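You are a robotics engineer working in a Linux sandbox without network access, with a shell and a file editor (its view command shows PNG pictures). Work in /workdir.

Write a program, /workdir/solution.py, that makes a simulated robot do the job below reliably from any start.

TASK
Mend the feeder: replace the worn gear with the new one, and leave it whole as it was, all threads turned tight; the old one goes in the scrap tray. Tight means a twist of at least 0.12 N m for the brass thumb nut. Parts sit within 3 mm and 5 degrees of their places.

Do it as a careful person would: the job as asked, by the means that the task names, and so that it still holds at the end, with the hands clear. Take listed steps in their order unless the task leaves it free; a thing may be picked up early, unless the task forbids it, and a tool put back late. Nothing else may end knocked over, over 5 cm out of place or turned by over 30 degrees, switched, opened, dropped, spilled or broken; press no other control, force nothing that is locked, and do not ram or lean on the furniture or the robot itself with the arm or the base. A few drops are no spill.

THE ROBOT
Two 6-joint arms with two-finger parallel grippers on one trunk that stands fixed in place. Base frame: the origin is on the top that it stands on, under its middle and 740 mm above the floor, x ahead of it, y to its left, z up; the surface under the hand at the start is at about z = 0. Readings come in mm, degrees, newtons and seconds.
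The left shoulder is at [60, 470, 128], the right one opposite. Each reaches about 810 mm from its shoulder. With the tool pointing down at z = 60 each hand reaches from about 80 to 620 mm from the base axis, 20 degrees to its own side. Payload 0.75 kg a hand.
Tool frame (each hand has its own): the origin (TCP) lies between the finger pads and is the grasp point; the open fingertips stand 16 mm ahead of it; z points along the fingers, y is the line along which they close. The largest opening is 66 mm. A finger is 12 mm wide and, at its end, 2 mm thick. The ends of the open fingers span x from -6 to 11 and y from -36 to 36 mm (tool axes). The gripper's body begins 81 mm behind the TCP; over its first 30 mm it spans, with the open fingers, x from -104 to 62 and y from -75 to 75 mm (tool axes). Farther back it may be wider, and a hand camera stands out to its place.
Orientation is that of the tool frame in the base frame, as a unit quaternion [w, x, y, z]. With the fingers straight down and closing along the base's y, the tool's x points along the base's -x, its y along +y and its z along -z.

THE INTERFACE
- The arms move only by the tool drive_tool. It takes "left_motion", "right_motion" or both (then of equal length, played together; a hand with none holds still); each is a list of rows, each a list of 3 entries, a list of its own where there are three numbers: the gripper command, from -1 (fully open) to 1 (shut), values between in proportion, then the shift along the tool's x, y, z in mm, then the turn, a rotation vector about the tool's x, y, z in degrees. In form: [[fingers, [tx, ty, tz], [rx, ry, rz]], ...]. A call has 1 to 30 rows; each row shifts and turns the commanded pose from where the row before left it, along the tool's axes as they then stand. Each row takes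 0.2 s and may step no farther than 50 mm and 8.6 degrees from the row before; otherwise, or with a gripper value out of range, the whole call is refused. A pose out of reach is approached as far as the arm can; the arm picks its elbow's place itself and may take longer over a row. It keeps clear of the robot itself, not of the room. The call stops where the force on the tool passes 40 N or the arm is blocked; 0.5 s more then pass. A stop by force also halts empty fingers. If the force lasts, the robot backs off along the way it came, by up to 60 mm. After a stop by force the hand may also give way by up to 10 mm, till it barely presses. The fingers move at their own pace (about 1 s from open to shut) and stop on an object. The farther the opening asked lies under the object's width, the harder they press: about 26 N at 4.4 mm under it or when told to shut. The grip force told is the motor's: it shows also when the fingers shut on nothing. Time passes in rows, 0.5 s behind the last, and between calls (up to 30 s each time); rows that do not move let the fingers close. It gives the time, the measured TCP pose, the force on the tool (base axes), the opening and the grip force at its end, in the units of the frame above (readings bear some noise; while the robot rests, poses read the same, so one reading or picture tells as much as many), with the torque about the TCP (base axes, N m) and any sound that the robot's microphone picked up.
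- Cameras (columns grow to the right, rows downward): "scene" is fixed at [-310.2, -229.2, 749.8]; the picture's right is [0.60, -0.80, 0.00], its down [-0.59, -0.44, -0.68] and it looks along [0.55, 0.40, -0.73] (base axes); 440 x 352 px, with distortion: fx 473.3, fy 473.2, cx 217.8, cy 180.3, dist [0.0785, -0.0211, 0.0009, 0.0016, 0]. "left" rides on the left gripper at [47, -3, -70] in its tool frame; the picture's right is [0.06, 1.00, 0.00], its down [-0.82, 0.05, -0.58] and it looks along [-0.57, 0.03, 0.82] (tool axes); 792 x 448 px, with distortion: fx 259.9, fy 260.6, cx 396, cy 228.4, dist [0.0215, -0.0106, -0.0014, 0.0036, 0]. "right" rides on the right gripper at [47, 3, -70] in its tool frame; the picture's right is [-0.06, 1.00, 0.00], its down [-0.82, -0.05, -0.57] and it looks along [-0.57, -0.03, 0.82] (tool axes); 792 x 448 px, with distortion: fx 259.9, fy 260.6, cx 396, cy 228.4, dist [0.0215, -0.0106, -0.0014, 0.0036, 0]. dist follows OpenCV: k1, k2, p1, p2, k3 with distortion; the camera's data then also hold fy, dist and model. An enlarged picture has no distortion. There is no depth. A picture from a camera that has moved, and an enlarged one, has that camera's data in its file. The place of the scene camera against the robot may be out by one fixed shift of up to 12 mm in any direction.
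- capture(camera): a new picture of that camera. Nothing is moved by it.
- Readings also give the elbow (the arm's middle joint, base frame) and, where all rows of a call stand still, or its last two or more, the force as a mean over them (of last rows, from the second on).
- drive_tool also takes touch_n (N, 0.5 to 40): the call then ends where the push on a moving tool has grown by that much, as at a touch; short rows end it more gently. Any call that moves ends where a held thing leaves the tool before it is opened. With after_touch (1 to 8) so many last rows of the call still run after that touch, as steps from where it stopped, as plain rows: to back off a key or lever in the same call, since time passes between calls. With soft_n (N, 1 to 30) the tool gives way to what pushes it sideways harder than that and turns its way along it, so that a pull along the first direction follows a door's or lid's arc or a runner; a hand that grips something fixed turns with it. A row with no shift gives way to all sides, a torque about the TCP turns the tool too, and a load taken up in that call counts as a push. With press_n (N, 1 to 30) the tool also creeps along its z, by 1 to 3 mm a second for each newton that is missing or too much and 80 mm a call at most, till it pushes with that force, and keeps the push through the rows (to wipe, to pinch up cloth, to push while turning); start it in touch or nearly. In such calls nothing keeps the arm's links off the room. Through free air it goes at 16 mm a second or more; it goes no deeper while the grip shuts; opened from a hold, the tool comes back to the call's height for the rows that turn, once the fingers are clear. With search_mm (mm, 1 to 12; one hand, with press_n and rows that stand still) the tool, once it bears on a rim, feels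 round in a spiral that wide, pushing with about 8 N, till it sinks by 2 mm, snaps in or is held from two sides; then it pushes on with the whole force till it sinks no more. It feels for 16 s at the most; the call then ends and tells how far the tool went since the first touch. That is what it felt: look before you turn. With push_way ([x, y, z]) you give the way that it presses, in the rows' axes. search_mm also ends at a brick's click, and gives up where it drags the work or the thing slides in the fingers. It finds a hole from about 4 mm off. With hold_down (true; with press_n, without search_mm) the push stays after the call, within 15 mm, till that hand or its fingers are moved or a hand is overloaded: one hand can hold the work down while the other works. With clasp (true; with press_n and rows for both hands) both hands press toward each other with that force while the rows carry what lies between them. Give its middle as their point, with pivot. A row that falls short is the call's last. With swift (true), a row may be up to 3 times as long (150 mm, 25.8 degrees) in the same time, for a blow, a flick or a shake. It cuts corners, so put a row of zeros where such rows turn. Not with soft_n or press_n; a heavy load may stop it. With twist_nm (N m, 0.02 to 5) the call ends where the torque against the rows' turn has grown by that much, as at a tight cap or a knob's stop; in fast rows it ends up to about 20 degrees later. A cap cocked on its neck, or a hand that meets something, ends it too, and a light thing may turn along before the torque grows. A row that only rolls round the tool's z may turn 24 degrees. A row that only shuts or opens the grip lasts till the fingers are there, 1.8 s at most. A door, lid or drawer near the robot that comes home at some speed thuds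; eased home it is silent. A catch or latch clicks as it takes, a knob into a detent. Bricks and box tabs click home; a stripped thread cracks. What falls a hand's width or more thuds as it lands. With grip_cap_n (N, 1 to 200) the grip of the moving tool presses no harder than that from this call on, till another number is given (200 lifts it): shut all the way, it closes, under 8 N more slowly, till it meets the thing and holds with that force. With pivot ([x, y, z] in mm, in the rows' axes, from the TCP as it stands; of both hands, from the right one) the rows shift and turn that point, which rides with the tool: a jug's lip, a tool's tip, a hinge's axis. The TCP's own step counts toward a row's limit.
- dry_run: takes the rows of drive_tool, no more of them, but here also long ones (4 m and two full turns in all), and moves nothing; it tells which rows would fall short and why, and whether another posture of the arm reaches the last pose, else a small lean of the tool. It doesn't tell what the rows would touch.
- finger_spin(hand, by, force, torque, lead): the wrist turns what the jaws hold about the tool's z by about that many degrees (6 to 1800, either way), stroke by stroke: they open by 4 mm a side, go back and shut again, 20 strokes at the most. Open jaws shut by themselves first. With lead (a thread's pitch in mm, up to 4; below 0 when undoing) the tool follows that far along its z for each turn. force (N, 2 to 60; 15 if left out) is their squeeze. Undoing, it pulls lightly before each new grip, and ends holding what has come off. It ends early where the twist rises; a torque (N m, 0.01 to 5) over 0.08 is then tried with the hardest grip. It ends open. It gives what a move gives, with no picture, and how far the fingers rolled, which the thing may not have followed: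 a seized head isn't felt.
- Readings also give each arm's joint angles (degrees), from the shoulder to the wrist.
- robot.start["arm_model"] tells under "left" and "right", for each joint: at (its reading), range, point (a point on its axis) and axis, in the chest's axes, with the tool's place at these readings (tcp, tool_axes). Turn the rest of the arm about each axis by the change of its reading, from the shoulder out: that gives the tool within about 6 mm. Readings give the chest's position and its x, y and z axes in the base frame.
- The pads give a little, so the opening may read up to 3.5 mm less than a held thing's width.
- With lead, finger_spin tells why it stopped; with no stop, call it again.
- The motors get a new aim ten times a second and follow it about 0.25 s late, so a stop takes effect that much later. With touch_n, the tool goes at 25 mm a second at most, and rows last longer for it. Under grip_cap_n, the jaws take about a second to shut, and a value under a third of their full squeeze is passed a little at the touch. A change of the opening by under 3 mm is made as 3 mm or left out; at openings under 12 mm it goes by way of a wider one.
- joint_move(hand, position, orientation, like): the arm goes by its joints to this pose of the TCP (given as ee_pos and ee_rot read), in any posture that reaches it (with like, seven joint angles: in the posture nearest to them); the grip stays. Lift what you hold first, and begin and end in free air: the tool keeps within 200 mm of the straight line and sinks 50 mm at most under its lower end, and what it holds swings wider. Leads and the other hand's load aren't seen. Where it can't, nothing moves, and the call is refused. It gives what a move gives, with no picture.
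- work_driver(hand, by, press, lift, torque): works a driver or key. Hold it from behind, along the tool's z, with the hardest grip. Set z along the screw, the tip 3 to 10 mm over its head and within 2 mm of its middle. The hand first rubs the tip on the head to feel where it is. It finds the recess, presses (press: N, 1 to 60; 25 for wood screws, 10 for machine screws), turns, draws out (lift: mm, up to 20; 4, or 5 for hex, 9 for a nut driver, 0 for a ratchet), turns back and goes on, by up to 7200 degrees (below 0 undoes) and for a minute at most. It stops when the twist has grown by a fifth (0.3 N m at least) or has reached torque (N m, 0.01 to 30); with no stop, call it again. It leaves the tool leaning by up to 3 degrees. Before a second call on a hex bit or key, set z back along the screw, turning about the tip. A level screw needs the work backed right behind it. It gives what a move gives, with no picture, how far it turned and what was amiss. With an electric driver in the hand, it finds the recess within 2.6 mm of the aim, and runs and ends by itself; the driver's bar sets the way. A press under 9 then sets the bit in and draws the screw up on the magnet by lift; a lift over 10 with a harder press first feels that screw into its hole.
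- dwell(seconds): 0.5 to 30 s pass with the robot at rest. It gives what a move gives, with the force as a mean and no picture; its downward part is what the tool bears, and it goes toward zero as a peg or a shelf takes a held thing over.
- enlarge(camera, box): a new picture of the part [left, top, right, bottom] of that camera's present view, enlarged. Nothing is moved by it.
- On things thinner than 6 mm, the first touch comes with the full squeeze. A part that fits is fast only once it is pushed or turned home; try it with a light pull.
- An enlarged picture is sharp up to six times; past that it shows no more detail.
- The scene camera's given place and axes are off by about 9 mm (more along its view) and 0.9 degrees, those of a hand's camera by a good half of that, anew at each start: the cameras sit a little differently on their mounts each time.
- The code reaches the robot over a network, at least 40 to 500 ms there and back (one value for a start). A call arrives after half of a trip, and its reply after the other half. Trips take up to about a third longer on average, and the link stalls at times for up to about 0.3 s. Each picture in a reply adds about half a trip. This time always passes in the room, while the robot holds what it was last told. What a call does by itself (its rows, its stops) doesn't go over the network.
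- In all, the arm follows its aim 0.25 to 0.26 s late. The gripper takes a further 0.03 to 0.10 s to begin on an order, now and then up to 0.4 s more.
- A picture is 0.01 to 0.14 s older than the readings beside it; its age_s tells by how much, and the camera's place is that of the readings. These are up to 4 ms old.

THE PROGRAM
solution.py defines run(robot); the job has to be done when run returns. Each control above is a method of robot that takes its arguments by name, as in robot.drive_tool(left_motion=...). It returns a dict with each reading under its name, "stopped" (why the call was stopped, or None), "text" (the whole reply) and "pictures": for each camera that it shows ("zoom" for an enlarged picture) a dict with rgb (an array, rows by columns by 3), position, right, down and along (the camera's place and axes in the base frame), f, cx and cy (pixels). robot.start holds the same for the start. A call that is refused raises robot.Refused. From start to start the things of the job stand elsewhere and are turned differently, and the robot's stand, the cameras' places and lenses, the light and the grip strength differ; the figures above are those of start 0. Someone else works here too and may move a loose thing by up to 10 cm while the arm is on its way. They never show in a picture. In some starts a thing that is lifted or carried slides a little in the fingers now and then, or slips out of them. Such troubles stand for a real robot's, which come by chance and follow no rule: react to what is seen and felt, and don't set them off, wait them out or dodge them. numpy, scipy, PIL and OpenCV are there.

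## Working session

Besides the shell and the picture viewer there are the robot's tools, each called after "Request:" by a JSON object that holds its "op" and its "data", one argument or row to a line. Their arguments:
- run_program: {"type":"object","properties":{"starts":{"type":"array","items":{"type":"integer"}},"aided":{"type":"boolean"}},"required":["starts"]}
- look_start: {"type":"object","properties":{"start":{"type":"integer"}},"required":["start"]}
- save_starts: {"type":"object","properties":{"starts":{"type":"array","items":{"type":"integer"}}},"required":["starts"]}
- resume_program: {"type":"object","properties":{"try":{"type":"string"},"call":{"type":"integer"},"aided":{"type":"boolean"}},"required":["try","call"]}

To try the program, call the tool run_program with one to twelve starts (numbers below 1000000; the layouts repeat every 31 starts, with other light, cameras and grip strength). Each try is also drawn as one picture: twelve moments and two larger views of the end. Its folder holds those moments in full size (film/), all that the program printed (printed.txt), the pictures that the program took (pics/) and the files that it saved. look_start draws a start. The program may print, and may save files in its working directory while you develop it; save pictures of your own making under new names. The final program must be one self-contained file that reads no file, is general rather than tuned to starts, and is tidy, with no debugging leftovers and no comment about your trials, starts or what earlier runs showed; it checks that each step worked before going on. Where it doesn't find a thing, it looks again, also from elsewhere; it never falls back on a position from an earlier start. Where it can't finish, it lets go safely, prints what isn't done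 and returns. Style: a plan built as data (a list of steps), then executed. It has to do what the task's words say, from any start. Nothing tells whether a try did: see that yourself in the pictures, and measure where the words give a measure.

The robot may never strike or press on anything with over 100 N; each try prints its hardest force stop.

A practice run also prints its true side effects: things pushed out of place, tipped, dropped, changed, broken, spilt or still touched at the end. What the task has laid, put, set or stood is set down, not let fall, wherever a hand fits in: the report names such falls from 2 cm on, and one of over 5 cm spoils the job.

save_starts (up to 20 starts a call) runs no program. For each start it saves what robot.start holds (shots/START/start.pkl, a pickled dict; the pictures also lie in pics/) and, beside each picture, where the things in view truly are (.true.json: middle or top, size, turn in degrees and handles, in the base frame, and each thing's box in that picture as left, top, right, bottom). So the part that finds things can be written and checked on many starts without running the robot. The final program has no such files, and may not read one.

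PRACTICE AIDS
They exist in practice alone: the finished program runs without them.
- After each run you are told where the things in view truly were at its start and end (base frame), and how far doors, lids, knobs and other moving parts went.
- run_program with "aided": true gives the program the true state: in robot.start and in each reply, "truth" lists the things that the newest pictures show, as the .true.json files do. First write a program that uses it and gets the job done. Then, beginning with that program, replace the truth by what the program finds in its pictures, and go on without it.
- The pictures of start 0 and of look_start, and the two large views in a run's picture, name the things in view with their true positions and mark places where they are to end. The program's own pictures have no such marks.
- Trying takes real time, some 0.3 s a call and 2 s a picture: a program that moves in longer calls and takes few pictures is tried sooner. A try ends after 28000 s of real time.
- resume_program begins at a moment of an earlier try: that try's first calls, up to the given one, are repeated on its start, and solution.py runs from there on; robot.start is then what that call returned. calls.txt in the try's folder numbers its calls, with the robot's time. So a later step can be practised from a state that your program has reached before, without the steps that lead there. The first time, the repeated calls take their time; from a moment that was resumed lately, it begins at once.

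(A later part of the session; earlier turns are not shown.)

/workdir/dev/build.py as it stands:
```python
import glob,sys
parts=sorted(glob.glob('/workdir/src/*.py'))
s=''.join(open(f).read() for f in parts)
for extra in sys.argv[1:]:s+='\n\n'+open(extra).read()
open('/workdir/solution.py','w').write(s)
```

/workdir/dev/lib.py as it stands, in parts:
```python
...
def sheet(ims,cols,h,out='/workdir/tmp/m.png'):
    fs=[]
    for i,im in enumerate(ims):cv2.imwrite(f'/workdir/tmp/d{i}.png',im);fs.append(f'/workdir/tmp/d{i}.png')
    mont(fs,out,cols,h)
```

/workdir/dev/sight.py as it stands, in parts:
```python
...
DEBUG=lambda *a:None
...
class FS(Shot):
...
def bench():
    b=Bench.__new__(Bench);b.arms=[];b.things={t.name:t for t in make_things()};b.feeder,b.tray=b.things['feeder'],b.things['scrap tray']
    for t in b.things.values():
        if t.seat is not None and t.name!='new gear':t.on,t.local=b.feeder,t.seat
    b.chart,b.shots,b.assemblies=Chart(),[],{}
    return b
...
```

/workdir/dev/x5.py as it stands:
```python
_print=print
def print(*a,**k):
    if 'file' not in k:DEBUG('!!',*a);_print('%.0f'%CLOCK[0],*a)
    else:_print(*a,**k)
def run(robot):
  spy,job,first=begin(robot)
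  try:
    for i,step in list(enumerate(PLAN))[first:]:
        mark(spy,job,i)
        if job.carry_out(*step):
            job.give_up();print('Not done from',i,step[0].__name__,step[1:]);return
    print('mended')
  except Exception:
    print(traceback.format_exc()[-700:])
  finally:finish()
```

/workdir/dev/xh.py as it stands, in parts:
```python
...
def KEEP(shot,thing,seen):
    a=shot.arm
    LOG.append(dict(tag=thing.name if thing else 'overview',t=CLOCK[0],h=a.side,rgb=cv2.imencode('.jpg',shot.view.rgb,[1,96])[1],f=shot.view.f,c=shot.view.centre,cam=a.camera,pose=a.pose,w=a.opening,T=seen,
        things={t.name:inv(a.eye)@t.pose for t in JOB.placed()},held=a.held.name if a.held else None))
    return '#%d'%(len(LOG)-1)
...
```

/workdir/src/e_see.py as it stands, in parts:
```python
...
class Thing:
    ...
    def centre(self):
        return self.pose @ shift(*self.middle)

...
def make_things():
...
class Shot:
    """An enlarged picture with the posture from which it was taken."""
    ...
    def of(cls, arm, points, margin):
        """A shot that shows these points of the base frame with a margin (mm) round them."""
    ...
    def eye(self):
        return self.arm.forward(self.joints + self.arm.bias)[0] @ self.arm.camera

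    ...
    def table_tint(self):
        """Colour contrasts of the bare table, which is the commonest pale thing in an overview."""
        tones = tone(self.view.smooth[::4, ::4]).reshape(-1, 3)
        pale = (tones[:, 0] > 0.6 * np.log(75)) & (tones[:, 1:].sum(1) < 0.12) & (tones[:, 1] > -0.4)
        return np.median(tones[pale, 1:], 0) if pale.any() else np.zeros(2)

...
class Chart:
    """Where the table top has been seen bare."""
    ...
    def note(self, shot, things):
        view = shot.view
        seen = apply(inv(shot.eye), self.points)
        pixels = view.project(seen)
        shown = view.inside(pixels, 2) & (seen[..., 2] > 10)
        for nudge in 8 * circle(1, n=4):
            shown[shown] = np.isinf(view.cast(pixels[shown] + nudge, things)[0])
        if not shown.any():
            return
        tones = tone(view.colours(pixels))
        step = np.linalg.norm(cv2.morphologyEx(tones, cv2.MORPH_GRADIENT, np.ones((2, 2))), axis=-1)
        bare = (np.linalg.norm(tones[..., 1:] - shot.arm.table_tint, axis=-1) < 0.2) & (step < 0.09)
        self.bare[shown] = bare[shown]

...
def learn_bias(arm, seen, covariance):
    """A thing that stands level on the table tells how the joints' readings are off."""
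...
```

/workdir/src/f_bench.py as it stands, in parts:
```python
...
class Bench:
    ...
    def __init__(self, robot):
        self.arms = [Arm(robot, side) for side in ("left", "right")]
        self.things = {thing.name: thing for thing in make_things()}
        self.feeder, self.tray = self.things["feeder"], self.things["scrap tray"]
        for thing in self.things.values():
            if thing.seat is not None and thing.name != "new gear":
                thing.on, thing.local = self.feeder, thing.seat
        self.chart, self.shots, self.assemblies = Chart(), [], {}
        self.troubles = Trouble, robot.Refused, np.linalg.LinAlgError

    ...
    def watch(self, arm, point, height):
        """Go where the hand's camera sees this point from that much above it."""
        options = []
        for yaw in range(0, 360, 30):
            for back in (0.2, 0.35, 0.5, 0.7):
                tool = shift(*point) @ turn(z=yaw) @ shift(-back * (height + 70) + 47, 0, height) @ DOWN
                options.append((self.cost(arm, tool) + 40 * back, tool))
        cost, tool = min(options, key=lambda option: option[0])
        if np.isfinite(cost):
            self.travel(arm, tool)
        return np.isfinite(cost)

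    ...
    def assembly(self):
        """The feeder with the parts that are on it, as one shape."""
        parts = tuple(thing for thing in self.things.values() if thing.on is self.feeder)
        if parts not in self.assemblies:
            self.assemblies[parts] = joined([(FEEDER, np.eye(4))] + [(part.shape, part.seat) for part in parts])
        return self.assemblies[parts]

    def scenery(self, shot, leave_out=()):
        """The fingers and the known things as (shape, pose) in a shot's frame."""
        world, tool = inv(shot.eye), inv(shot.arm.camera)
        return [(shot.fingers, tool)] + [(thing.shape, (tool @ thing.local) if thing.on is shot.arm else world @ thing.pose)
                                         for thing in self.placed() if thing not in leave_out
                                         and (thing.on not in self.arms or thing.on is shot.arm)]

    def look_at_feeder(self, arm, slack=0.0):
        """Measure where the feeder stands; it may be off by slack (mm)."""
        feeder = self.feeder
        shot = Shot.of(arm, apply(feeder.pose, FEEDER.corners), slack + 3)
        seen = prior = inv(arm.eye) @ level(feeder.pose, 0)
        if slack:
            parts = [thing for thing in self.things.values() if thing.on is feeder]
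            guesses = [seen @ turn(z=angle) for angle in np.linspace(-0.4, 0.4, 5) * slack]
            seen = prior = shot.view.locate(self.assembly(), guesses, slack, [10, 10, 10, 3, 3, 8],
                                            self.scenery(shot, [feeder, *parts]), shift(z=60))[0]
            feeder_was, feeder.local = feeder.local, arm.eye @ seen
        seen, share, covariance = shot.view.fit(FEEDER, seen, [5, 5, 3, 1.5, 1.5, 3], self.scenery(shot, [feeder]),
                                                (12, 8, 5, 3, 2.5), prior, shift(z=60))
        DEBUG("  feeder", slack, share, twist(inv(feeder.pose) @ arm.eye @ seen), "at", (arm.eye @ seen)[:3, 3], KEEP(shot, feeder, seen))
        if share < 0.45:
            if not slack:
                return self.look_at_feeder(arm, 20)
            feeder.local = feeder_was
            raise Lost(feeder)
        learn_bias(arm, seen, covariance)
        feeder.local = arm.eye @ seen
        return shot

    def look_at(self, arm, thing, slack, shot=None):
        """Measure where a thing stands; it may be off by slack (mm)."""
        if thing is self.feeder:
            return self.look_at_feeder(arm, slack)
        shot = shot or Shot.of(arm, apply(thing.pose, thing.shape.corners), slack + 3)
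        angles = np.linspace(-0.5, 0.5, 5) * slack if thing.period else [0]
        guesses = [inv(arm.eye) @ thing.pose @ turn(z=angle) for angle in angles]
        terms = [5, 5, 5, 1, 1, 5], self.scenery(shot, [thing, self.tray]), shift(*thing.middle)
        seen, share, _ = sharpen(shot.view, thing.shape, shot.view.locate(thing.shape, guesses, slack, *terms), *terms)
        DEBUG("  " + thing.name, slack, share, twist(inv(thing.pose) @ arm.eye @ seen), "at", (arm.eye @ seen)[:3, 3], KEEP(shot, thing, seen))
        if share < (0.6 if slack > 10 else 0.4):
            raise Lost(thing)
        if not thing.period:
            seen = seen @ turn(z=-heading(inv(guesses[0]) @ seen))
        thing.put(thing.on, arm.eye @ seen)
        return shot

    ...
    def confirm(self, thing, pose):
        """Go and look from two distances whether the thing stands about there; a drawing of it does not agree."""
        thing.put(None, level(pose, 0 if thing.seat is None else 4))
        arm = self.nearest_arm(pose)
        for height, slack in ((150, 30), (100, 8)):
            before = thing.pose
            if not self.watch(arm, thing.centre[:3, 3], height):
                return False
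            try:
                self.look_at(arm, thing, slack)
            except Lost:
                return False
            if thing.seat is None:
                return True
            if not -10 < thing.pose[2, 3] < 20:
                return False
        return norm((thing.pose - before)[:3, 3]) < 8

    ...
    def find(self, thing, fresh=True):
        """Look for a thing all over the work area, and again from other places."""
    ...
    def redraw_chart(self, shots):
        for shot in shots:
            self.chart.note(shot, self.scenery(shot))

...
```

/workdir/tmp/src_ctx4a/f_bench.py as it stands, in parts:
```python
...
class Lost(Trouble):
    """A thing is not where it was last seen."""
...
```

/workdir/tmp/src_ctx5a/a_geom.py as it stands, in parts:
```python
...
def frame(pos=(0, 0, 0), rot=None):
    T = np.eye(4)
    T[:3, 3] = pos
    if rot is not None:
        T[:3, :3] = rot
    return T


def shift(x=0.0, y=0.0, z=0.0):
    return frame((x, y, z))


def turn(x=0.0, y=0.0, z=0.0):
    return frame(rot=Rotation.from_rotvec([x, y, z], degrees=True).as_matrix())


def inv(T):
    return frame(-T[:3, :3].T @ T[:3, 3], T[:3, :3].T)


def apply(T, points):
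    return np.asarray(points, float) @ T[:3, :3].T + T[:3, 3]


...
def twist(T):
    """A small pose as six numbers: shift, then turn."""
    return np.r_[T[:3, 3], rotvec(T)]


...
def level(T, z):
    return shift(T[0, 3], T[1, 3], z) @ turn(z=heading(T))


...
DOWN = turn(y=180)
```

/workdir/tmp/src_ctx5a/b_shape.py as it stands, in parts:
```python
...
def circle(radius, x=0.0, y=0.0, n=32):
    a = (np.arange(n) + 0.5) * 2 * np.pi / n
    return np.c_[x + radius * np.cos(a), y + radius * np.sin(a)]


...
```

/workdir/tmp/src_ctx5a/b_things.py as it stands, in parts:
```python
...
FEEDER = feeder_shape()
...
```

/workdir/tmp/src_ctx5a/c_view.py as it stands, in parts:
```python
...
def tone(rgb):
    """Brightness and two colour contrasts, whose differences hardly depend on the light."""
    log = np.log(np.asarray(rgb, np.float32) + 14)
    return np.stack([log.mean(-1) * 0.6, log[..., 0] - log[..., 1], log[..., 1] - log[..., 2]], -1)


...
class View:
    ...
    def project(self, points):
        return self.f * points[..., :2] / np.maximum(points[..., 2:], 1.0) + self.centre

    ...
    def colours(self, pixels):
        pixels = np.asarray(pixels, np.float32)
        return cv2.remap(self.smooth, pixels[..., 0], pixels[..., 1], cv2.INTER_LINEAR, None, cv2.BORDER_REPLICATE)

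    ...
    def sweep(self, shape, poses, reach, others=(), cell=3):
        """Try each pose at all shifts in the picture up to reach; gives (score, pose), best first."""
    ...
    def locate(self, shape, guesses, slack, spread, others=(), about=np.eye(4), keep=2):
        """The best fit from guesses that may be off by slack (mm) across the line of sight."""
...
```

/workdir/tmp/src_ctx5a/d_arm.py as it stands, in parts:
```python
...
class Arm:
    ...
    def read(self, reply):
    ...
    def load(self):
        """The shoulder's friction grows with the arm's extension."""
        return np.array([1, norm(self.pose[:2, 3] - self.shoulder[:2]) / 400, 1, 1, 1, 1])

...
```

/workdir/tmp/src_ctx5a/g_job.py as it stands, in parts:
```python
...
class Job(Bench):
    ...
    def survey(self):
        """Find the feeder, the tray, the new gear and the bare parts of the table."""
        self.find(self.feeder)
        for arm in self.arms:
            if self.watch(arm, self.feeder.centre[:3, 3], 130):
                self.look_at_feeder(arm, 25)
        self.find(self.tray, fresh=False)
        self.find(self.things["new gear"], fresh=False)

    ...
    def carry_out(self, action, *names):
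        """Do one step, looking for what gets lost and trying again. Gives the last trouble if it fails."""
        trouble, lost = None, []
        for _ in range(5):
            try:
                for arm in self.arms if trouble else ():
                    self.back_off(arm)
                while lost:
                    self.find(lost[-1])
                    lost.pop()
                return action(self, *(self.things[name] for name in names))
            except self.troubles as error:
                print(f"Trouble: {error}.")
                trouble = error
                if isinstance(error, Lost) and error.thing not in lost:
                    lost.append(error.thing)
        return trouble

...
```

View /workdir/tmp/m.png

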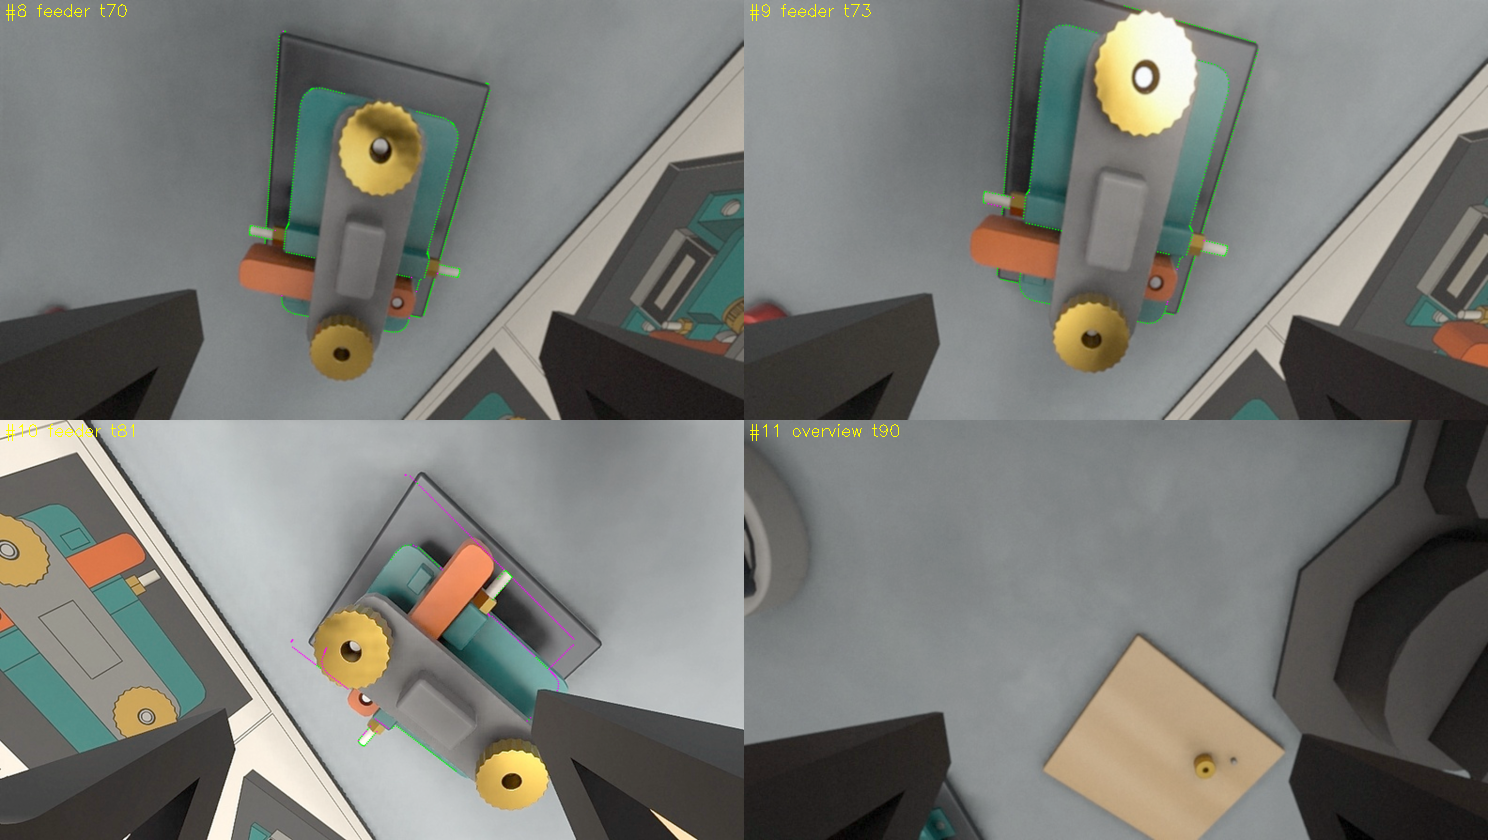

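```bash
cd /workdir && awk '$1>=395 && $1<=470' runs/029_start42/debug.txt | grep -v "lower\|settle" | cut -c1-170; echo; awk '$1>=385 && $1<=440' runs/029_start49/debug.txt | grep -v "lower\|settle" | cut -c1-170; echo;  awk '$1>=625 && $1<=800' runs/029_start49/debug.txt | grep -v "lower\|settle" | cut -c1-170; echo; awk '$1>=550 && $1<=630' runs/029_start60/debug.txt | grep -v "lower\|settle" | cut -c1-170; grep "down\|place" runs/029_start60/debug.txt
```

```text
398   feeder 0 0.84 [-0.68 -0.54 -0.16 -0.48  0.15 -0.41] at [170.59  52.67  -0.15] #66
400   take lever [ 0.8   0.3  -1.1   0.19 -0.28 -0.18] 4.40
406   in hand lever 0.87 [-0.62 -0.01  0.19 -0.05  0.64 -0.42] #67
406   place lever 12.07 [  0. 276.] 0.00
409   room 0.00 #68
409   place lever 37.11 [216. 180.] 30.00
414   room 0.00 #69
414   place lever 38.47 [ 36. 276.] -120.00
421   room 0.00 #70
421   place lever 35.57 [ 36. 276.] -30.00
426   room 0.00 #71
426 !! Trouble: there is no free place for the lever.
429   place lever 35.03 [-12. 288.] 90.00
435   room 5.60 #72
435   in hand lever 0.90 [-0.14  0.06  0.19 -0.28 -0.02  0.07] #73
442   down lever [-10.55 290.38  -0.16]
446   lever 5 0.92 [-0.01 -0.16 -0.2  -0.4  -0.09  0.3 ] at [-10.38 290.29  -0.25] #74
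447 == step 8 scrap ('worn gear',) call 277
456   feeder 25 0.88 [-0.    0.   -0.07  0.01  0.01  0.01] at [152.17  48.38   1.17] #75
462   feeder 0 0.89 [-0.65 -0.05 -0.2  -0.26  0.03  0.03] at [151.48  49.44  -0.2 ] #76
468   take worn gear [ 0.4   0.41  0.59  0.04 -0.1   0.16] -1.60

386   in hand cover 0.85 [-0.42  0.06  0.2  -0.11 -0.23  0.08] #60
386   place cover 8.80 [ 48. 108.] -150.00
390   room 0.00 #61
390   place cover 9.20 [  0. 192.] -90.00
394   room 0.00 #62
394   place cover 11.28 [ 36. 276.] -60.00
398   room 0.00 #63
398   place cover 10.08 [ 12. 240.] -120.00
402   room 0.00 #64
402 !! Trouble: there is no free place for the cover.
406   place cover 11.55 [288. 336.] -60.00
410   room 0.00 #65
410   place cover 19.03 [240. -36.] -30.00
415   room 11.20 #66
415   in hand cover 0.64 [-0.03 -0.08  4.27  0.1   0.71 -0.01] #67
423   down cover [239.94 -35.19  -0.24]
427   cover 5 0.71 [-0.14 -0.66 -1.03 -0.06 -0.05  0.35] at [239.49 -35.72  -1.27] #68
428 == step 7 set_aside ('lever',) call 243
433   feeder 25 0.94 [ 0.01  0.   -0.08  0.04  0.   -0.01] at [197.4  101.92   0.55] #69
436   feeder 0 0.88 [ 0.27  0.63 -0.06  0.09  0.02  0.09] at [195.5  100.33  -0.05] #70

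630   feeder 0.00 0.90 [ 0.17 -0.5   0.14 -0.27  0.01  0.03] at [195.3  101.28   0.15] #104
630   in hand new gear 0.62 [-0.24  0.02  0.22  0.02 -1.47  0.  ] #105
630   landed [-0.1   0.62 -0.28  0.84  0.18 -0.12] 15.20 
636   feeder 0.00 0.95 [ 0.1   0.8  -1.1   0.05 -0.09 -0.08] at [196.06  99.46  -1.1 ] #106
636   new gear 5 0.47 [-0.09 -0.63  0.67  0.28  0.22 -0.74] at [196.6   99.69  58.37] #107
636   seated [-0.11  0.19  0.37  1.23  0.41 -0.13]
638 == step 10 fit ('lever',) call 401
642   lever 25 1.00 [-0.22  2.77  1.43  0.12 -0.09 -0.23] at [ 15.27 240.62   1.17] #108
644   lever 6 0.97 [ 0.2  -0.05 -0.21  0.29 -0.17 -0.03] at [ 15.07 240.57   0.96] #109
652   take lever [-0.47 -0.34  0.42 -0.12  0.16  0.28] 0.80
656     TEXT stopped in row 1 (left hand): the held thing left the tool; the commanded pose is now the measured one
656     STOPPED stopped in row 1 (left hand): the held thing left the tool; the commanded pose is now the measured one [ 15.89 240.53  41.44]
656 !! Trouble: the lever slipped out of the fingers.
664   overview #110
667   overview #111
670   overview #112
676   overview #113
679   overview #114
682   overview #115
682   sighting lever 1.00 [ 12.18 245.56  -0.9 ] -152.25
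692   lever 30 0.99 [ 2.66  1.29 -3.31  0.07 -0.45 -0.1 ] at [ 10.43 243.18   0.69] #116
694   lever 8 0.99 [-0.71  0.07  0.55  0.17 -0.03  0.12] at [ 11.09 243.45   1.23] #117
700   lever 25 0.05 [23.28 19.36 12.38  0.01 -0.    5.76] at [ -0.43 215.57  13.89] #118
700 !! Trouble: the lever is not to be seen.
708   overview #119
711   overview #120
714   overview #121
720   overview #122
723   overview #123
726   overview #124
726   sighting lever 1.00 [-15.05 173.05  -1.53] -152.42
736   lever 30 1.00 [ 0.69  3.06 -3.32 -0.14 -0.4  -0.1 ] at [-14.24 170.02   0.68] #125
739   lever 8 1.00 [-0.99 -0.26  1.1   0.1  -0.23 -0.13] at [-13.48 170.71   1.78] #126
744   lever 25 0.99 [-0.42 -0.08  0.19 -0.17 -0.01  0.02] at [-13.14 170.97   1.96] #127
748   lever 6 1.00 [-0.33 -0.34 -0.7   0.21 -0.09  0.02] at [-13.01 171.42   1.25] #128
754   take lever [-0.29  0.15  0.81 -0.51  0.19 -0.23] -5.20
758   in hand lever 0.89 [ 0.    0.13  0.08  0.15 -0.5  -0.2 ] #129
762   feeder 25 1.00 [ 0.   -0.   -0.03  0.01  0.01 -0.01] at [198.01 100.11   0.69] #130
764   feeder 0 0.99 [ 0.48  0.46  0.64 -0.03 -0.09  0.02] at [195.6  100.61   0.65] #131
764   in hand lever 0.91 [ 0.3   0.07  0.18  0.13 -2.78 -0.28] #132
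768   feeder 0.00 0.98 [ 0.04 -0.17 -0.27 -0.02 -0.08  0.04] at [196.02 100.71  -0.27] #133
768   aim (0, 0) [-0.17  0.22  0.34 -0.39 -0.17 -0.04]
775   feeder 0.00 0.95 [-0.15  0.14  0.05  0.01 -0.03 -0.08] at [196.67 100.78   0.05] #134
775   in hand lever 0.91 [ 0.16 -0.12 -0.21  0.06  0.21  0.13] #135
775   landed [-0.18 -0.33 -0.08 -2.01  0.58 -0.25] 13.40 
780   feeder 0.00 0.93 [ 0.22 -0.17 -0.31 -0.01 -0.05  0.01] at [196.49 100.95  -0.31] #136
780   lever 5 0.98 [-0.04 -0.07 -0.5   0.24 -0.14  0.07] at [187.45  75.46  57.42] #137
780   seated [-0.18 -0.33 -0.58 -1.75  0.44 -0.18]
783 == step 11 fit ('cover',) call 495
787   cover 25 0.79 [ 1.04  0.63  1.75 -0.05 -0.7   0.02] at [240.71 -35.71   0.47] #138
789   cover 6 0.78 [-0.56 -0.61 -0.31 -0.03 -0.11  0.07] at [239.92 -35.96   0.16] #139

552   feeder 0.00 0.94 [-0.26  0.1   0.09  0.03  0.06 -0.01] at [229.35 120.23   0.09] #101
552   lever 5 1.00 [ 0.09 -0.02 -0.92 -0.2  -0.22  0.01] at [243.81  97.07  57.  ] #102
552   seated [-0.33 -0.27 -1.   -1.06  0.46  0.03]
554 == step 11 fit ('cover',) call 377
559   cover 25 0.99 [ 0.99 -0.33  0.02 -0.1  -0.86  0.08] at [ 36.39 224.73  -0.89] #103
562   cover 6 0.00 [ 0.64  5.65  0.84  0.   -0.01  2.42] at [ 42.05 224.14  -0.03] #104
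562 !! Trouble: the cover is not to be seen.
570   overview #105
572   overview #106
575   overview #107
580   overview #108
583   overview #109
585   overview #110
585   sighting cover 1.00 [131.49 197.28  -5.71] 84.85
585   sighting cover 1.00 [131.43 201.8   -7.65] 85.01
585   sighting cover 1.00 [131.43 201.8   -7.65] 85.01
585   sighting cover 0.95 [130.64 199.23  -1.29] 85.19
585   sighting cover 0.69 [140.44 -71.97   0.59] 103.49
585   sighting cover 0.68 [216.71  80.34  -0.9 ] 168.54
585   sighting cover 0.64 [322.14  -8.08 -10.6 ] 84.99
585   sighting cover 0.62 [166.82 -92.97   1.52] 68.48
585   sighting cover 0.59 [342.89  87.85   0.95] 83.85
585   sighting cover 0.58 [-69.94 216.7    1.23] 89.90
585   sighting cover 0.57 [310.54 -32.12  -0.13] 84.49
585   sighting cover 0.56 [347.46 131.     3.54] 83.60
585   sighting cover 0.55 [-69.9  281.67   1.08] 89.94
600   cover 30 1.00 [ 0.42 -0.46 -5.94  0.26  0.95  0.1 ] at [131.98 197.66  -1.94] #111
602   cover 8 0.98 [-0.09  0.33  0.34  0.25  0.78 -0.1 ] at [131.65 197.61  -1.6 ] #112
606   cover 25 1.00 [-0.6  -0.2  -0.03 -0.04  0.12  0.03] at [131.79 196.99  -1.61] #113
607   cover 6 0.90 [-0.02  0.15  0.78 -0.15 -0.94  0.01] at [131.64 197.01  -0.83] #114
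613   take cover [-0.36  0.58 -0.04 -0.1  -0.06  0.04] -5.00
617   in hand cover 0.77 [-0.29  0.04  0.19  0.09 -0.83 -0.16] #115
619   feeder 25 0.99 [ 0.   -0.    0.02  0.02 -0.01 -0.01] at [229.1  119.02  -0.41] #116
622   feeder 0 1.00 [ 0.43  0.14  0.37 -0.01 -0.03 -0.06] at [228.61 121.56   0.37] #117
622   in hand cover 0.89 [ 0.63 -0.03 -0.91  0.08  0.24 -0.01] #118
208   place first nut 6.37 [ 72. 120.] -90.00
222   down first nut [ 73.22 122.25  -0.19]
334   place second nut 6.59 [120.  12.] -90.00
347   down second nut [119.93  17.31   0.22]
372   place cover 6.92 [ 96. 216.] -90.00
375   place cover 9.12 [ 36. 228.] -90.00
384   down cover [ 36.85 225.8   -0.42]
408   place lever 8.86 [ 96. 264.] -150.00
412   place lever 14.05 [252. -36.] -150.00
416   place lever 24.40 [300. 348.] 120.00
420   place lever 26.20 [264. 456.] 0.00
436   down lever [261.47 456.61  -0.39]
467   down worn gear [177.66 -76.65   3.57]
718 == step 13 screw_down ('first nut',) call 508
896 == step 15 screw_down ('second nut',) call 635
```

```bash
cd /workdir/dev && cat > room.py <<'EOF'
from sight import *
L=load(sys.argv[1]);ims=[]
tint={h:np.median([FS(e).table_tint() for e in L[:8] if e['tag']=='overview' and e['h']==h],0) for h in('left','right')}
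TH={t.name:t for t in make_things()}
for i in sys.argv[2:]:
    e=L[int(i)];sh=FS(e);sh.arm.table_tint=tint[e['h']];c=Chart();c.bare[:]=True
    th=[(sh.fingers,inv(e['cam']))]+[(TH[n].shape,T) for n,T in e['things'].items()]
    c.note(sh,th);bad=~c.bare;c.bare[:]=False;c.note(sh,th)
    im=(255*(sh.view.rgb/255.)**0.75).astype(np.uint8)[:,:,::-1].copy()
    for m,col in((bad,(0,0,255)),(c.bare,(0,255,0))):
        for p in sh.view.project(apply(inv(sh.eye),c.points[m])):cv2.circle(im,tuple(p.round().astype(int)),2,col,-1)
    ims.append(im)
sheet(ims,2,400)
EOF
python3 room.py 029_start49 61 62 63 64 65 66
```

```text
(no output)
```

View /workdir/tmp/m.png

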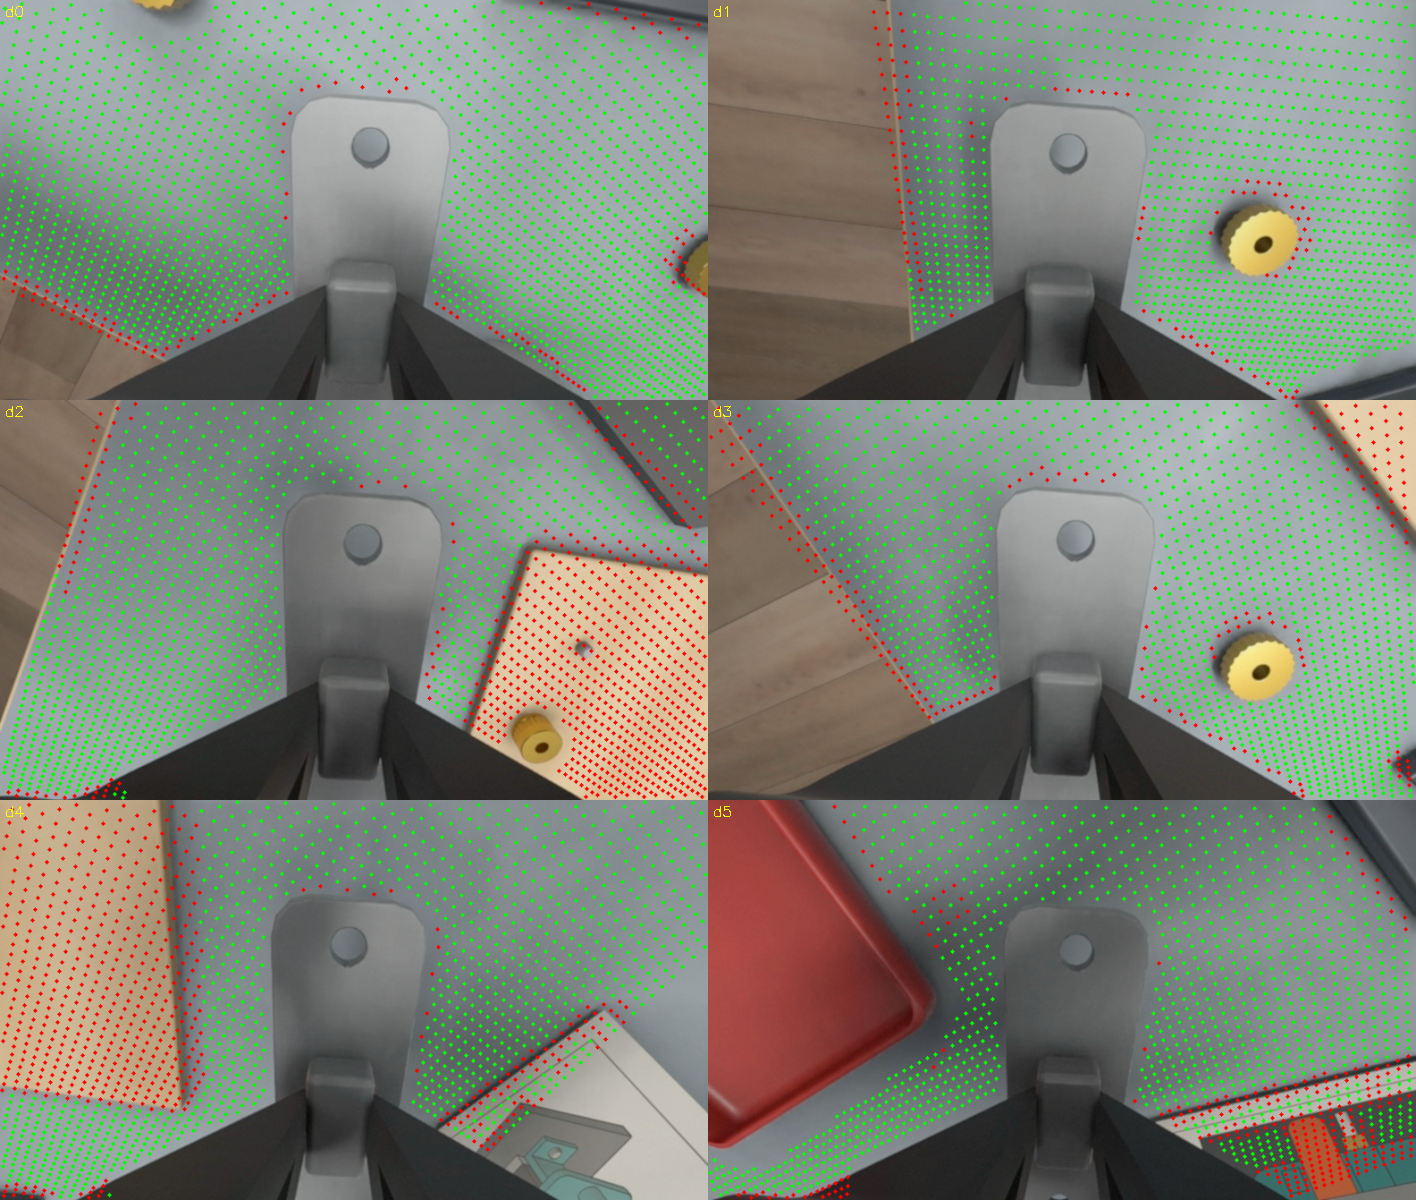

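```bash
cd /workdir && python3 - <<'EOF'
p='src/e_see.py';s=open(p).read()
s=s.replace('''        if not shown.any():
            return
        tones = tone(view.colours(pixels))''','''        shown = cv2.erode(shown.astype(np.uint8), np.ones((3, 3))) > 0
        tones = tone(view.colours(pixels))''')
open(p,'w').write(s)
EOF
cd dev && cat > t1.py <<'EOF'
from sight import *
L=load('029_start58');b=bench()
for i in (10,26):
    e=L[i];sh=FS(e);F=shift(235.3,66.15,0)@turn(z=-68.8);b.feeder.local=F;slack=25
    seen=inv(sh.eye)@F;parts=[t for t in b.things.values() if t.on is b.feeder]
    for tilts in([(0,0)],[(4,0),(-4,0),(0,4),(0,-4)],[(0,0),(4,0),(-4,0),(0,4),(0,-4)]):
        t=time.time()
        guesses=[seen@shift(z=70)@turn(*tl,a)@shift(z=-70) for a in np.linspace(-.4,.4,5)*slack for tl in tilts]
        sw=sh.view.sweep(b.assembly(),guesses,slack*sh.view.f/apply(seen,[0,0,46])[2],b.scenery(sh,[b.feeder,*parts]),4)
        r=sh.view.locate(b.assembly(),guesses,slack,[10,10,10,3,3,8],b.scenery(sh,[b.feeder,*parts]),shift(z=60))
        print(i,[round(s,2) for s,_ in sw[:4]],r[1],twist(inv(F)@sh.eye@r[0]),time.time()-t)
    for slack in (40,60):
        guesses=[seen@turn(z=a) for a in np.linspace(-10,10,5)]
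        r=sh.view.locate(b.assembly(),guesses,slack,[10,10,10,3,3,8],b.scenery(sh,[b.feeder,*parts]),shift(z=60))
        print(i,slack,r[1],twist(inv(F)@sh.eye@r[0]),time.time()-t)
EOF
python3 t1.py
```

```text
10 [np.float64(0.26), np.float64(0.23), np.float64(0.22), np.float64(0.21)] 0.25501014844578523 [-22.62 -15.09   0.38   0.79   1.64  -4.53] 0.8790431022644043
10 [np.float64(0.27), np.float64(0.27), np.float64(0.27), np.float64(0.26)] 0.26101247889667056 [-14.92 -14.9    6.19   2.4   -0.47  -3.01] 0.9367735385894775
10 [np.float64(0.27), np.float64(0.27), np.float64(0.27), np.float64(0.26)] 0.26101247889667056 [-14.92 -14.9    6.19   2.4   -0.47  -3.01] 0.9083495140075684
10 40 0.28097002538373345 [-21.33 -15.06   2.98   1.27  -0.22  -4.46] 1.1522111892700195
10 60 0.28097002538373345 [-21.33 -15.06   2.98   1.27  -0.22  -4.46] 1.4084784984588623
26 [np.float64(0.31), np.float64(0.26), np.float64(0.24), np.float64(0.24)] 0.24963527183825515 [-20.01 -16.73   2.22   1.71   1.51  -3.36] 0.8332438468933105
26 [np.float64(0.33), np.float64(0.32), np.float64(0.3), np.float64(0.28)] 0.24550444012378203 [-20.49 -16.22   4.25   2.46   1.97  -2.82] 0.9875073432922363
26 [np.float64(0.33), np.float64(0.32), np.float64(0.31), np.float64(0.3)] 0.24550444012378203 [-20.49 -16.22   4.25   2.46   1.97  -2.82] 0.9234988689422607
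26 40 0.2948974497533489 [-20.   -16.6    3.98   2.13   0.46  -3.2 ] 1.173044204711914
26 60 0.2948974497533489 [-20.   -16.6    3.98   2.13   0.46  -3.2 ] 1.4301636219024658
```

```bash
cd /workdir/dev && cat > t1.py <<'EOF'
from sight import *
L=load('029_start58');b=bench()
for i in (10,26):
    e=L[i];sh=FS(e);F=shift(235.3,66.15,0)@turn(z=-68.8);b.feeder.local=F;slack=25
    seen=inv(sh.eye)@F;parts=[t for t in b.things.values() if t.on is b.feeder]
    for dz in(-30,-20,-10,0,10,20,30):
        t=time.time()
        guesses=[seen@shift(-15,-15,dz)@turn(z=a) for a in np.linspace(-.4,.4,5)*slack]
        sw=sh.view.sweep(b.assembly(),guesses,slack*sh.view.f/apply(seen,[0,0,46])[2],b.scenery(sh,[b.feeder,*parts]),4)
        r=sh.view.locate(b.assembly(),guesses,slack,[10,10,10,5,5,8],b.scenery(sh,[b.feeder,*parts]),shift(z=60))
        print(i,dz,[round(s,2) for s,_ in sw[:4]],r[1],twist(inv(F)@sh.eye@r[0]),time.time()-t)
EOF
python3 t1.py
```

```text
10 -30 [np.float64(0.36), np.float64(0.31), np.float64(0.26), np.float64(0.25)] 0.27097461680477447 [-29.67 -14.19 -19.23  -3.74  -0.17  -3.39] 1.2140626907348633
10 -20 [np.float64(0.38), np.float64(0.36), np.float64(0.3), np.float64(0.29)] 0.36401491428983324 [-29.38 -15.05  -8.91  -0.42   3.92  -1.47] 0.3998434543609619
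10 -10 [np.float64(0.42), np.float64(0.41), np.float64(0.35), np.float64(0.27)] 0.9473461143144001 [-29.27 -25.82   9.33  -5.18   7.23  -1.63] 0.43119144439697266
10 0 [np.float64(0.5), np.float64(0.43), np.float64(0.35), np.float64(0.32)] 0.9257769737392733 [-29.25 -25.84   9.34  -5.2    7.23  -1.63] 0.37830615043640137
10 10 [np.float64(0.52), np.float64(0.41), np.float64(0.38), np.float64(0.3)] 0.9279337820004399 [-29.23 -25.88   9.41  -5.21   7.24  -1.64] 0.35415101051330566
10 20 [np.float64(0.48), np.float64(0.4), np.float64(0.38), np.float64(0.3)] 0.9252751218753849 [-29.24 -25.92   9.41  -5.24   7.24  -1.63] 0.3639066219329834
10 30 [np.float64(0.38), np.float64(0.35), np.float64(0.29), np.float64(0.28)] 0.925835885787621 [-29.24 -25.92   9.42  -5.24   7.24  -1.63] 0.3795340061187744
26 -30 [np.float64(0.33), np.float64(0.31), np.float64(0.29), np.float64(0.24)] 0.36417098088617234 [-26.97 -16.61 -13.57   0.53   3.14  -2.15] 0.9495885372161865
26 -20 [np.float64(0.42), np.float64(0.41), np.float64(0.3), np.float64(0.29)] 0.29508617932404224 [-24.29 -16.7  -12.6    0.61   1.61  -2.67] 0.36754655838012695
26 -10 [np.float64(0.47), np.float64(0.37), np.float64(0.35), np.float64(0.26)] 0.3324155834438057 [-27.14 -16.17 -11.96   0.55   4.56  -0.73] 0.3349933624267578
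26 0 [np.float64(0.54), np.float64(0.39), np.float64(0.39), np.float64(0.29)] 0.9251660105535743 [-26.74 -27.91   6.36  -5.61   6.7   -1.7 ] 0.34768080711364746
26 10 [np.float64(0.49), np.float64(0.45), np.float64(0.34), np.float64(0.31)] 0.9252665908347442 [-26.74 -27.91   6.37  -5.61   6.7   -1.7 ] 0.338101863861084
26 20 [np.float64(0.5), np.float64(0.44), np.float64(0.32), np.float64(0.3)] 0.9251907202134622 [-26.74 -27.91   6.38  -5.61   6.7   -1.7 ] 0.34102916717529297
26 30 [np.float64(0.39), np.float64(0.37), np.float64(0.26), np.float64(0.25)] 0.9216112547334118 [-26.74 -27.91   6.4   -5.61   6.71  -1.7 ] 0.3305084705352783
```

```bash
cd /workdir && python3 - <<'EOF'
p='src/f_bench.py';s=open(p).read()
old=s[s.index('    def look_at_feeder(self, arm, slack=0.0):'):s.index('    def look_at(self, arm, thing, slack, shot=None):')]
new='''    def search_feeder(self, shot, guess, slack):
        """The feeder's pose in a shot, from a guess that may be off by slack (mm) and by several degrees."""
        parts = [thing for thing in self.things.values() if thing.on is self.feeder]
        others, deck = self.scenery(shot, [self.feeder, *parts]), shift(z=60)
        best, middles = (guess, 0.0), [guess]
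        for tilts in ([(0, 0)], circle(4, n=4), circle(8, n=8)):
            guesses = [middle @ deck @ turn(x, y, yaw) @ inv(deck)
                       for middle in middles for x, y in tilts for yaw in range(-8, 9, 4)]
            fit = shot.view.locate(self.assembly(), guesses, slack, [10, 10, 10, 5, 5, 8], others, deck, 3)
            best = max(best, fit, key=lambda fit: fit[1])
            if best[1] > 0.7:
                break
            middles = [guess, frame(best[0][:3, 3], guess[:3, :3])]
        return best[0]

    def look_at_feeder(self, arm, slack=0.0):
        """Measure where the feeder stands; it may be off by slack (mm)."""
        feeder, was = self.feeder, self.feeder.local
        shot = Shot.of(arm, apply(was, FEEDER.corners), slack + 3)
        seen = inv(arm.eye) @ level(was, 0)
        if slack:
            seen = self.search_feeder(shot, seen, slack)
            feeder.local = arm.eye @ seen
        seen, share, covariance = shot.view.fit(FEEDER, seen, [5, 5, 3, 1.5, 1.5, 3], self.scenery(shot, [feeder]),
                                                about=shift(z=60))
        DEBUG("  feeder", slack, share, twist(inv(was) @ arm.eye @ seen), "at", (arm.eye @ seen)[:3, 3], KEEP(shot, feeder, seen))
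        feeder.local = was
        if share < (0.55 if slack else 0.45):
            if slack:
                raise Lost(feeder)
            return self.look_at_feeder(arm, 20)
        learn_bias(arm, seen, covariance)
        feeder.local = arm.eye @ seen
        return shot

'''
s=s.replace(old,new)
s=s.replace("for height, slack in ((150, 30), (100, 8)):","for height, slack in ((150, 40), (100, 8)):")
s=s.replace('''        for yaw in range(0, 360, 30):
            for back in (0.2, 0.35, 0.5, 0.7):
                tool = shift(*point) @ turn(z=yaw) @ shift(-back * (height + 70) + 47, 0, height) @ DOWN
''','''        height += 8 * self.retries
        for yaw in range(12 * self.retries % 30, 360, 30):
            for back in (0.2, 0.35, 0.5, 0.7):
                tool = shift(*point) @ turn(z=yaw) @ shift(-back * (height + 70) + 47, 0, height) @ DOWN
''')
s=s.replace('''        self.troubles = Trouble''','''        self.retries = 0                # of the present step; each looks from a little elsewhere
        self.troubles = Trouble''')
open(p,'w').write(s)
p='src/g_job.py';s=open(p).read()
s=s.replace('''        for _ in range(5):
            try:
                for arm in self.arms if trouble''','''        for self.retries in range(5):
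            try:
                for arm in self.arms if trouble''')
s=s.replace('''        self.find(self.feeder)
        for arm in self.arms:
            if self.watch(arm, self.feeder.centre[:3, 3], 130):
                self.look_at_feeder(arm, 25)
''','''        if not self.found:
            self.find(self.feeder)
        for arm in self.arms:
            if self.watch(arm, self.feeder.centre[:3, 3], 130):
                self.look_at_feeder(arm, 50)
        self.redraw_chart(self.shots)
''')
open(p,'w').write(s)
EOF
cd dev && cat > t1.py <<'EOF'
from sight import *
L=load('029_start58');b=bench()
for i in (10,26):
    e=L[i];sh=FS(e);F=shift(235.3,66.15,0)@turn(z=-68.8);b.feeder.local=F
    for slack in (25,50):
        t=time.time();r=b.search_feeder(sh,inv(sh.eye)@F,slack);print(i,twist(inv(F)@sh.eye@r),time.time()-t)
EOF
python3 t1.py; grep -h "feeder \(25\|30\)" ../runs/029*/debug.txt | awk '{print $4}' | sort | head -30 | tr '\n' ' '; echo;  grep -h "feeder 0" ../runs/029*/debug.txt | awk '{print $4}' | sort | head -30 | tr '\n' ' '
```

```text
10 [-29.24 -25.92   9.39  -5.24   7.24  -1.63] 1.7689359188079834
10 [-29.24 -25.9    9.38  -5.23   7.23  -1.63] 0.34157848358154297
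26 [-26.74 -27.92   6.36  -5.62   6.7   -1.71] 1.6813220977783203
26 [-26.75 -27.9    6.35  -5.61   6.7   -1.7 ] 0.3381941318511963
0.22 0.22 0.26 0.37 0.41 0.84 0.85 0.86 0.86 0.87 0.88 0.89 0.91 0.91 0.91 0.91 0.92 0.92 0.93 0.93 0.94 0.94 0.94 0.94 0.94 0.94 0.94 0.94 0.95 0.95 
0.59 0.60 0.61 0.61 0.61 0.62 0.62 0.63 0.65 0.66 0.75 0.80 0.80 0.81 0.81 0.81 0.82 0.82 0.83 0.83 0.83 0.83 0.84 0.84 0.85 0.85 0.85 0.85 0.85 0.85 
```

```bash
cd /workdir && cat > dev/summ.py <<'EOF'
import sys,re,glob,numpy as np
for pat in sys.argv[1:]:
  for f in sorted(glob.glob(f'/workdir/runs/{pat}*/debug.txt')):
    step='';pecks={};tight={};seated={};tr=[];pull={};strokes={};end=''
    for l in open(f):
        w=l.split()
        if '== step' in l:step=w[3]
        elif w[1:2]==['landed']:pecks[step]=pecks.get(step,0)+1
        elif w[1:2]==['tight']:tight[step]=max(tight.get(step,0),-float(w[3]))
        elif w[1:2]==['pulled']:pull[step]=pull.get(step,0)+1
        elif w[1:2]==['!!']:
            if 'mended' in l:end=w[0]
            else:tr.append('%s@%s:%s'%(w[0],step,' '.join(w[3:])[:60]))
    print(f.split('/')[-2],'end',end,'pecks',list(pecks.values()),'pulls',list(pull.values()),'tight',list(tight.values()))
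    for t in tr:print('      ',t)
EOF
python3 dev/summ.py 028 029; python3 dev/build.py dev/xh.py dev/x5.py
```

```text
028_start36 end 1174 pecks [1, 3, 2, 1, 1] pulls [1, 1, 1, 1] tight [0.27, 0.27]
028_start39 end 1286 pecks [1, 5, 1, 1, 1] pulls [1, 1, 1, 1] tight [0.29, 0.31]
029_start37 end 1059 pecks [2, 1, 2, 1, 1] pulls [1, 1, 1, 1] tight [0.26, 0.32]
029_start42 end 972 pecks [1, 1, 1, 1, 1] pulls [1, 1, 1, 1] tight [0.25, 0.29]
       426@7:there is no free place for the lever.
029_start49 end 1178 pecks [3, 1, 1, 1, 1] pulls [1, 1, 1, 1] tight [0.29, 0.29]
       402@6:there is no free place for the cover.
       656@10:the lever slipped out of the fingers.
       700@10:the lever is not to be seen.
029_start58 end  pecks [] pulls [] tight []
       81@1:the feeder is not to be seen.
       166@1:the feeder is not to be seen.
       251@1:the feeder is not to be seen.
       338@1:the feeder is not to be seen.
       426@1:the feeder is not to be seen.
       433@1:done from 1 survey ()
029_start60 end 994 pecks [1, 1, 1, 1, 1] pulls [1, 1, 1, 1] tight [0.28, 0.29]
       562@11:the cover is not to be seen.
029_start61 end 960 pecks [1, 1, 1, 1, 1] pulls [1, 1, 1, 1] tight [0.3, 0.28]
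```

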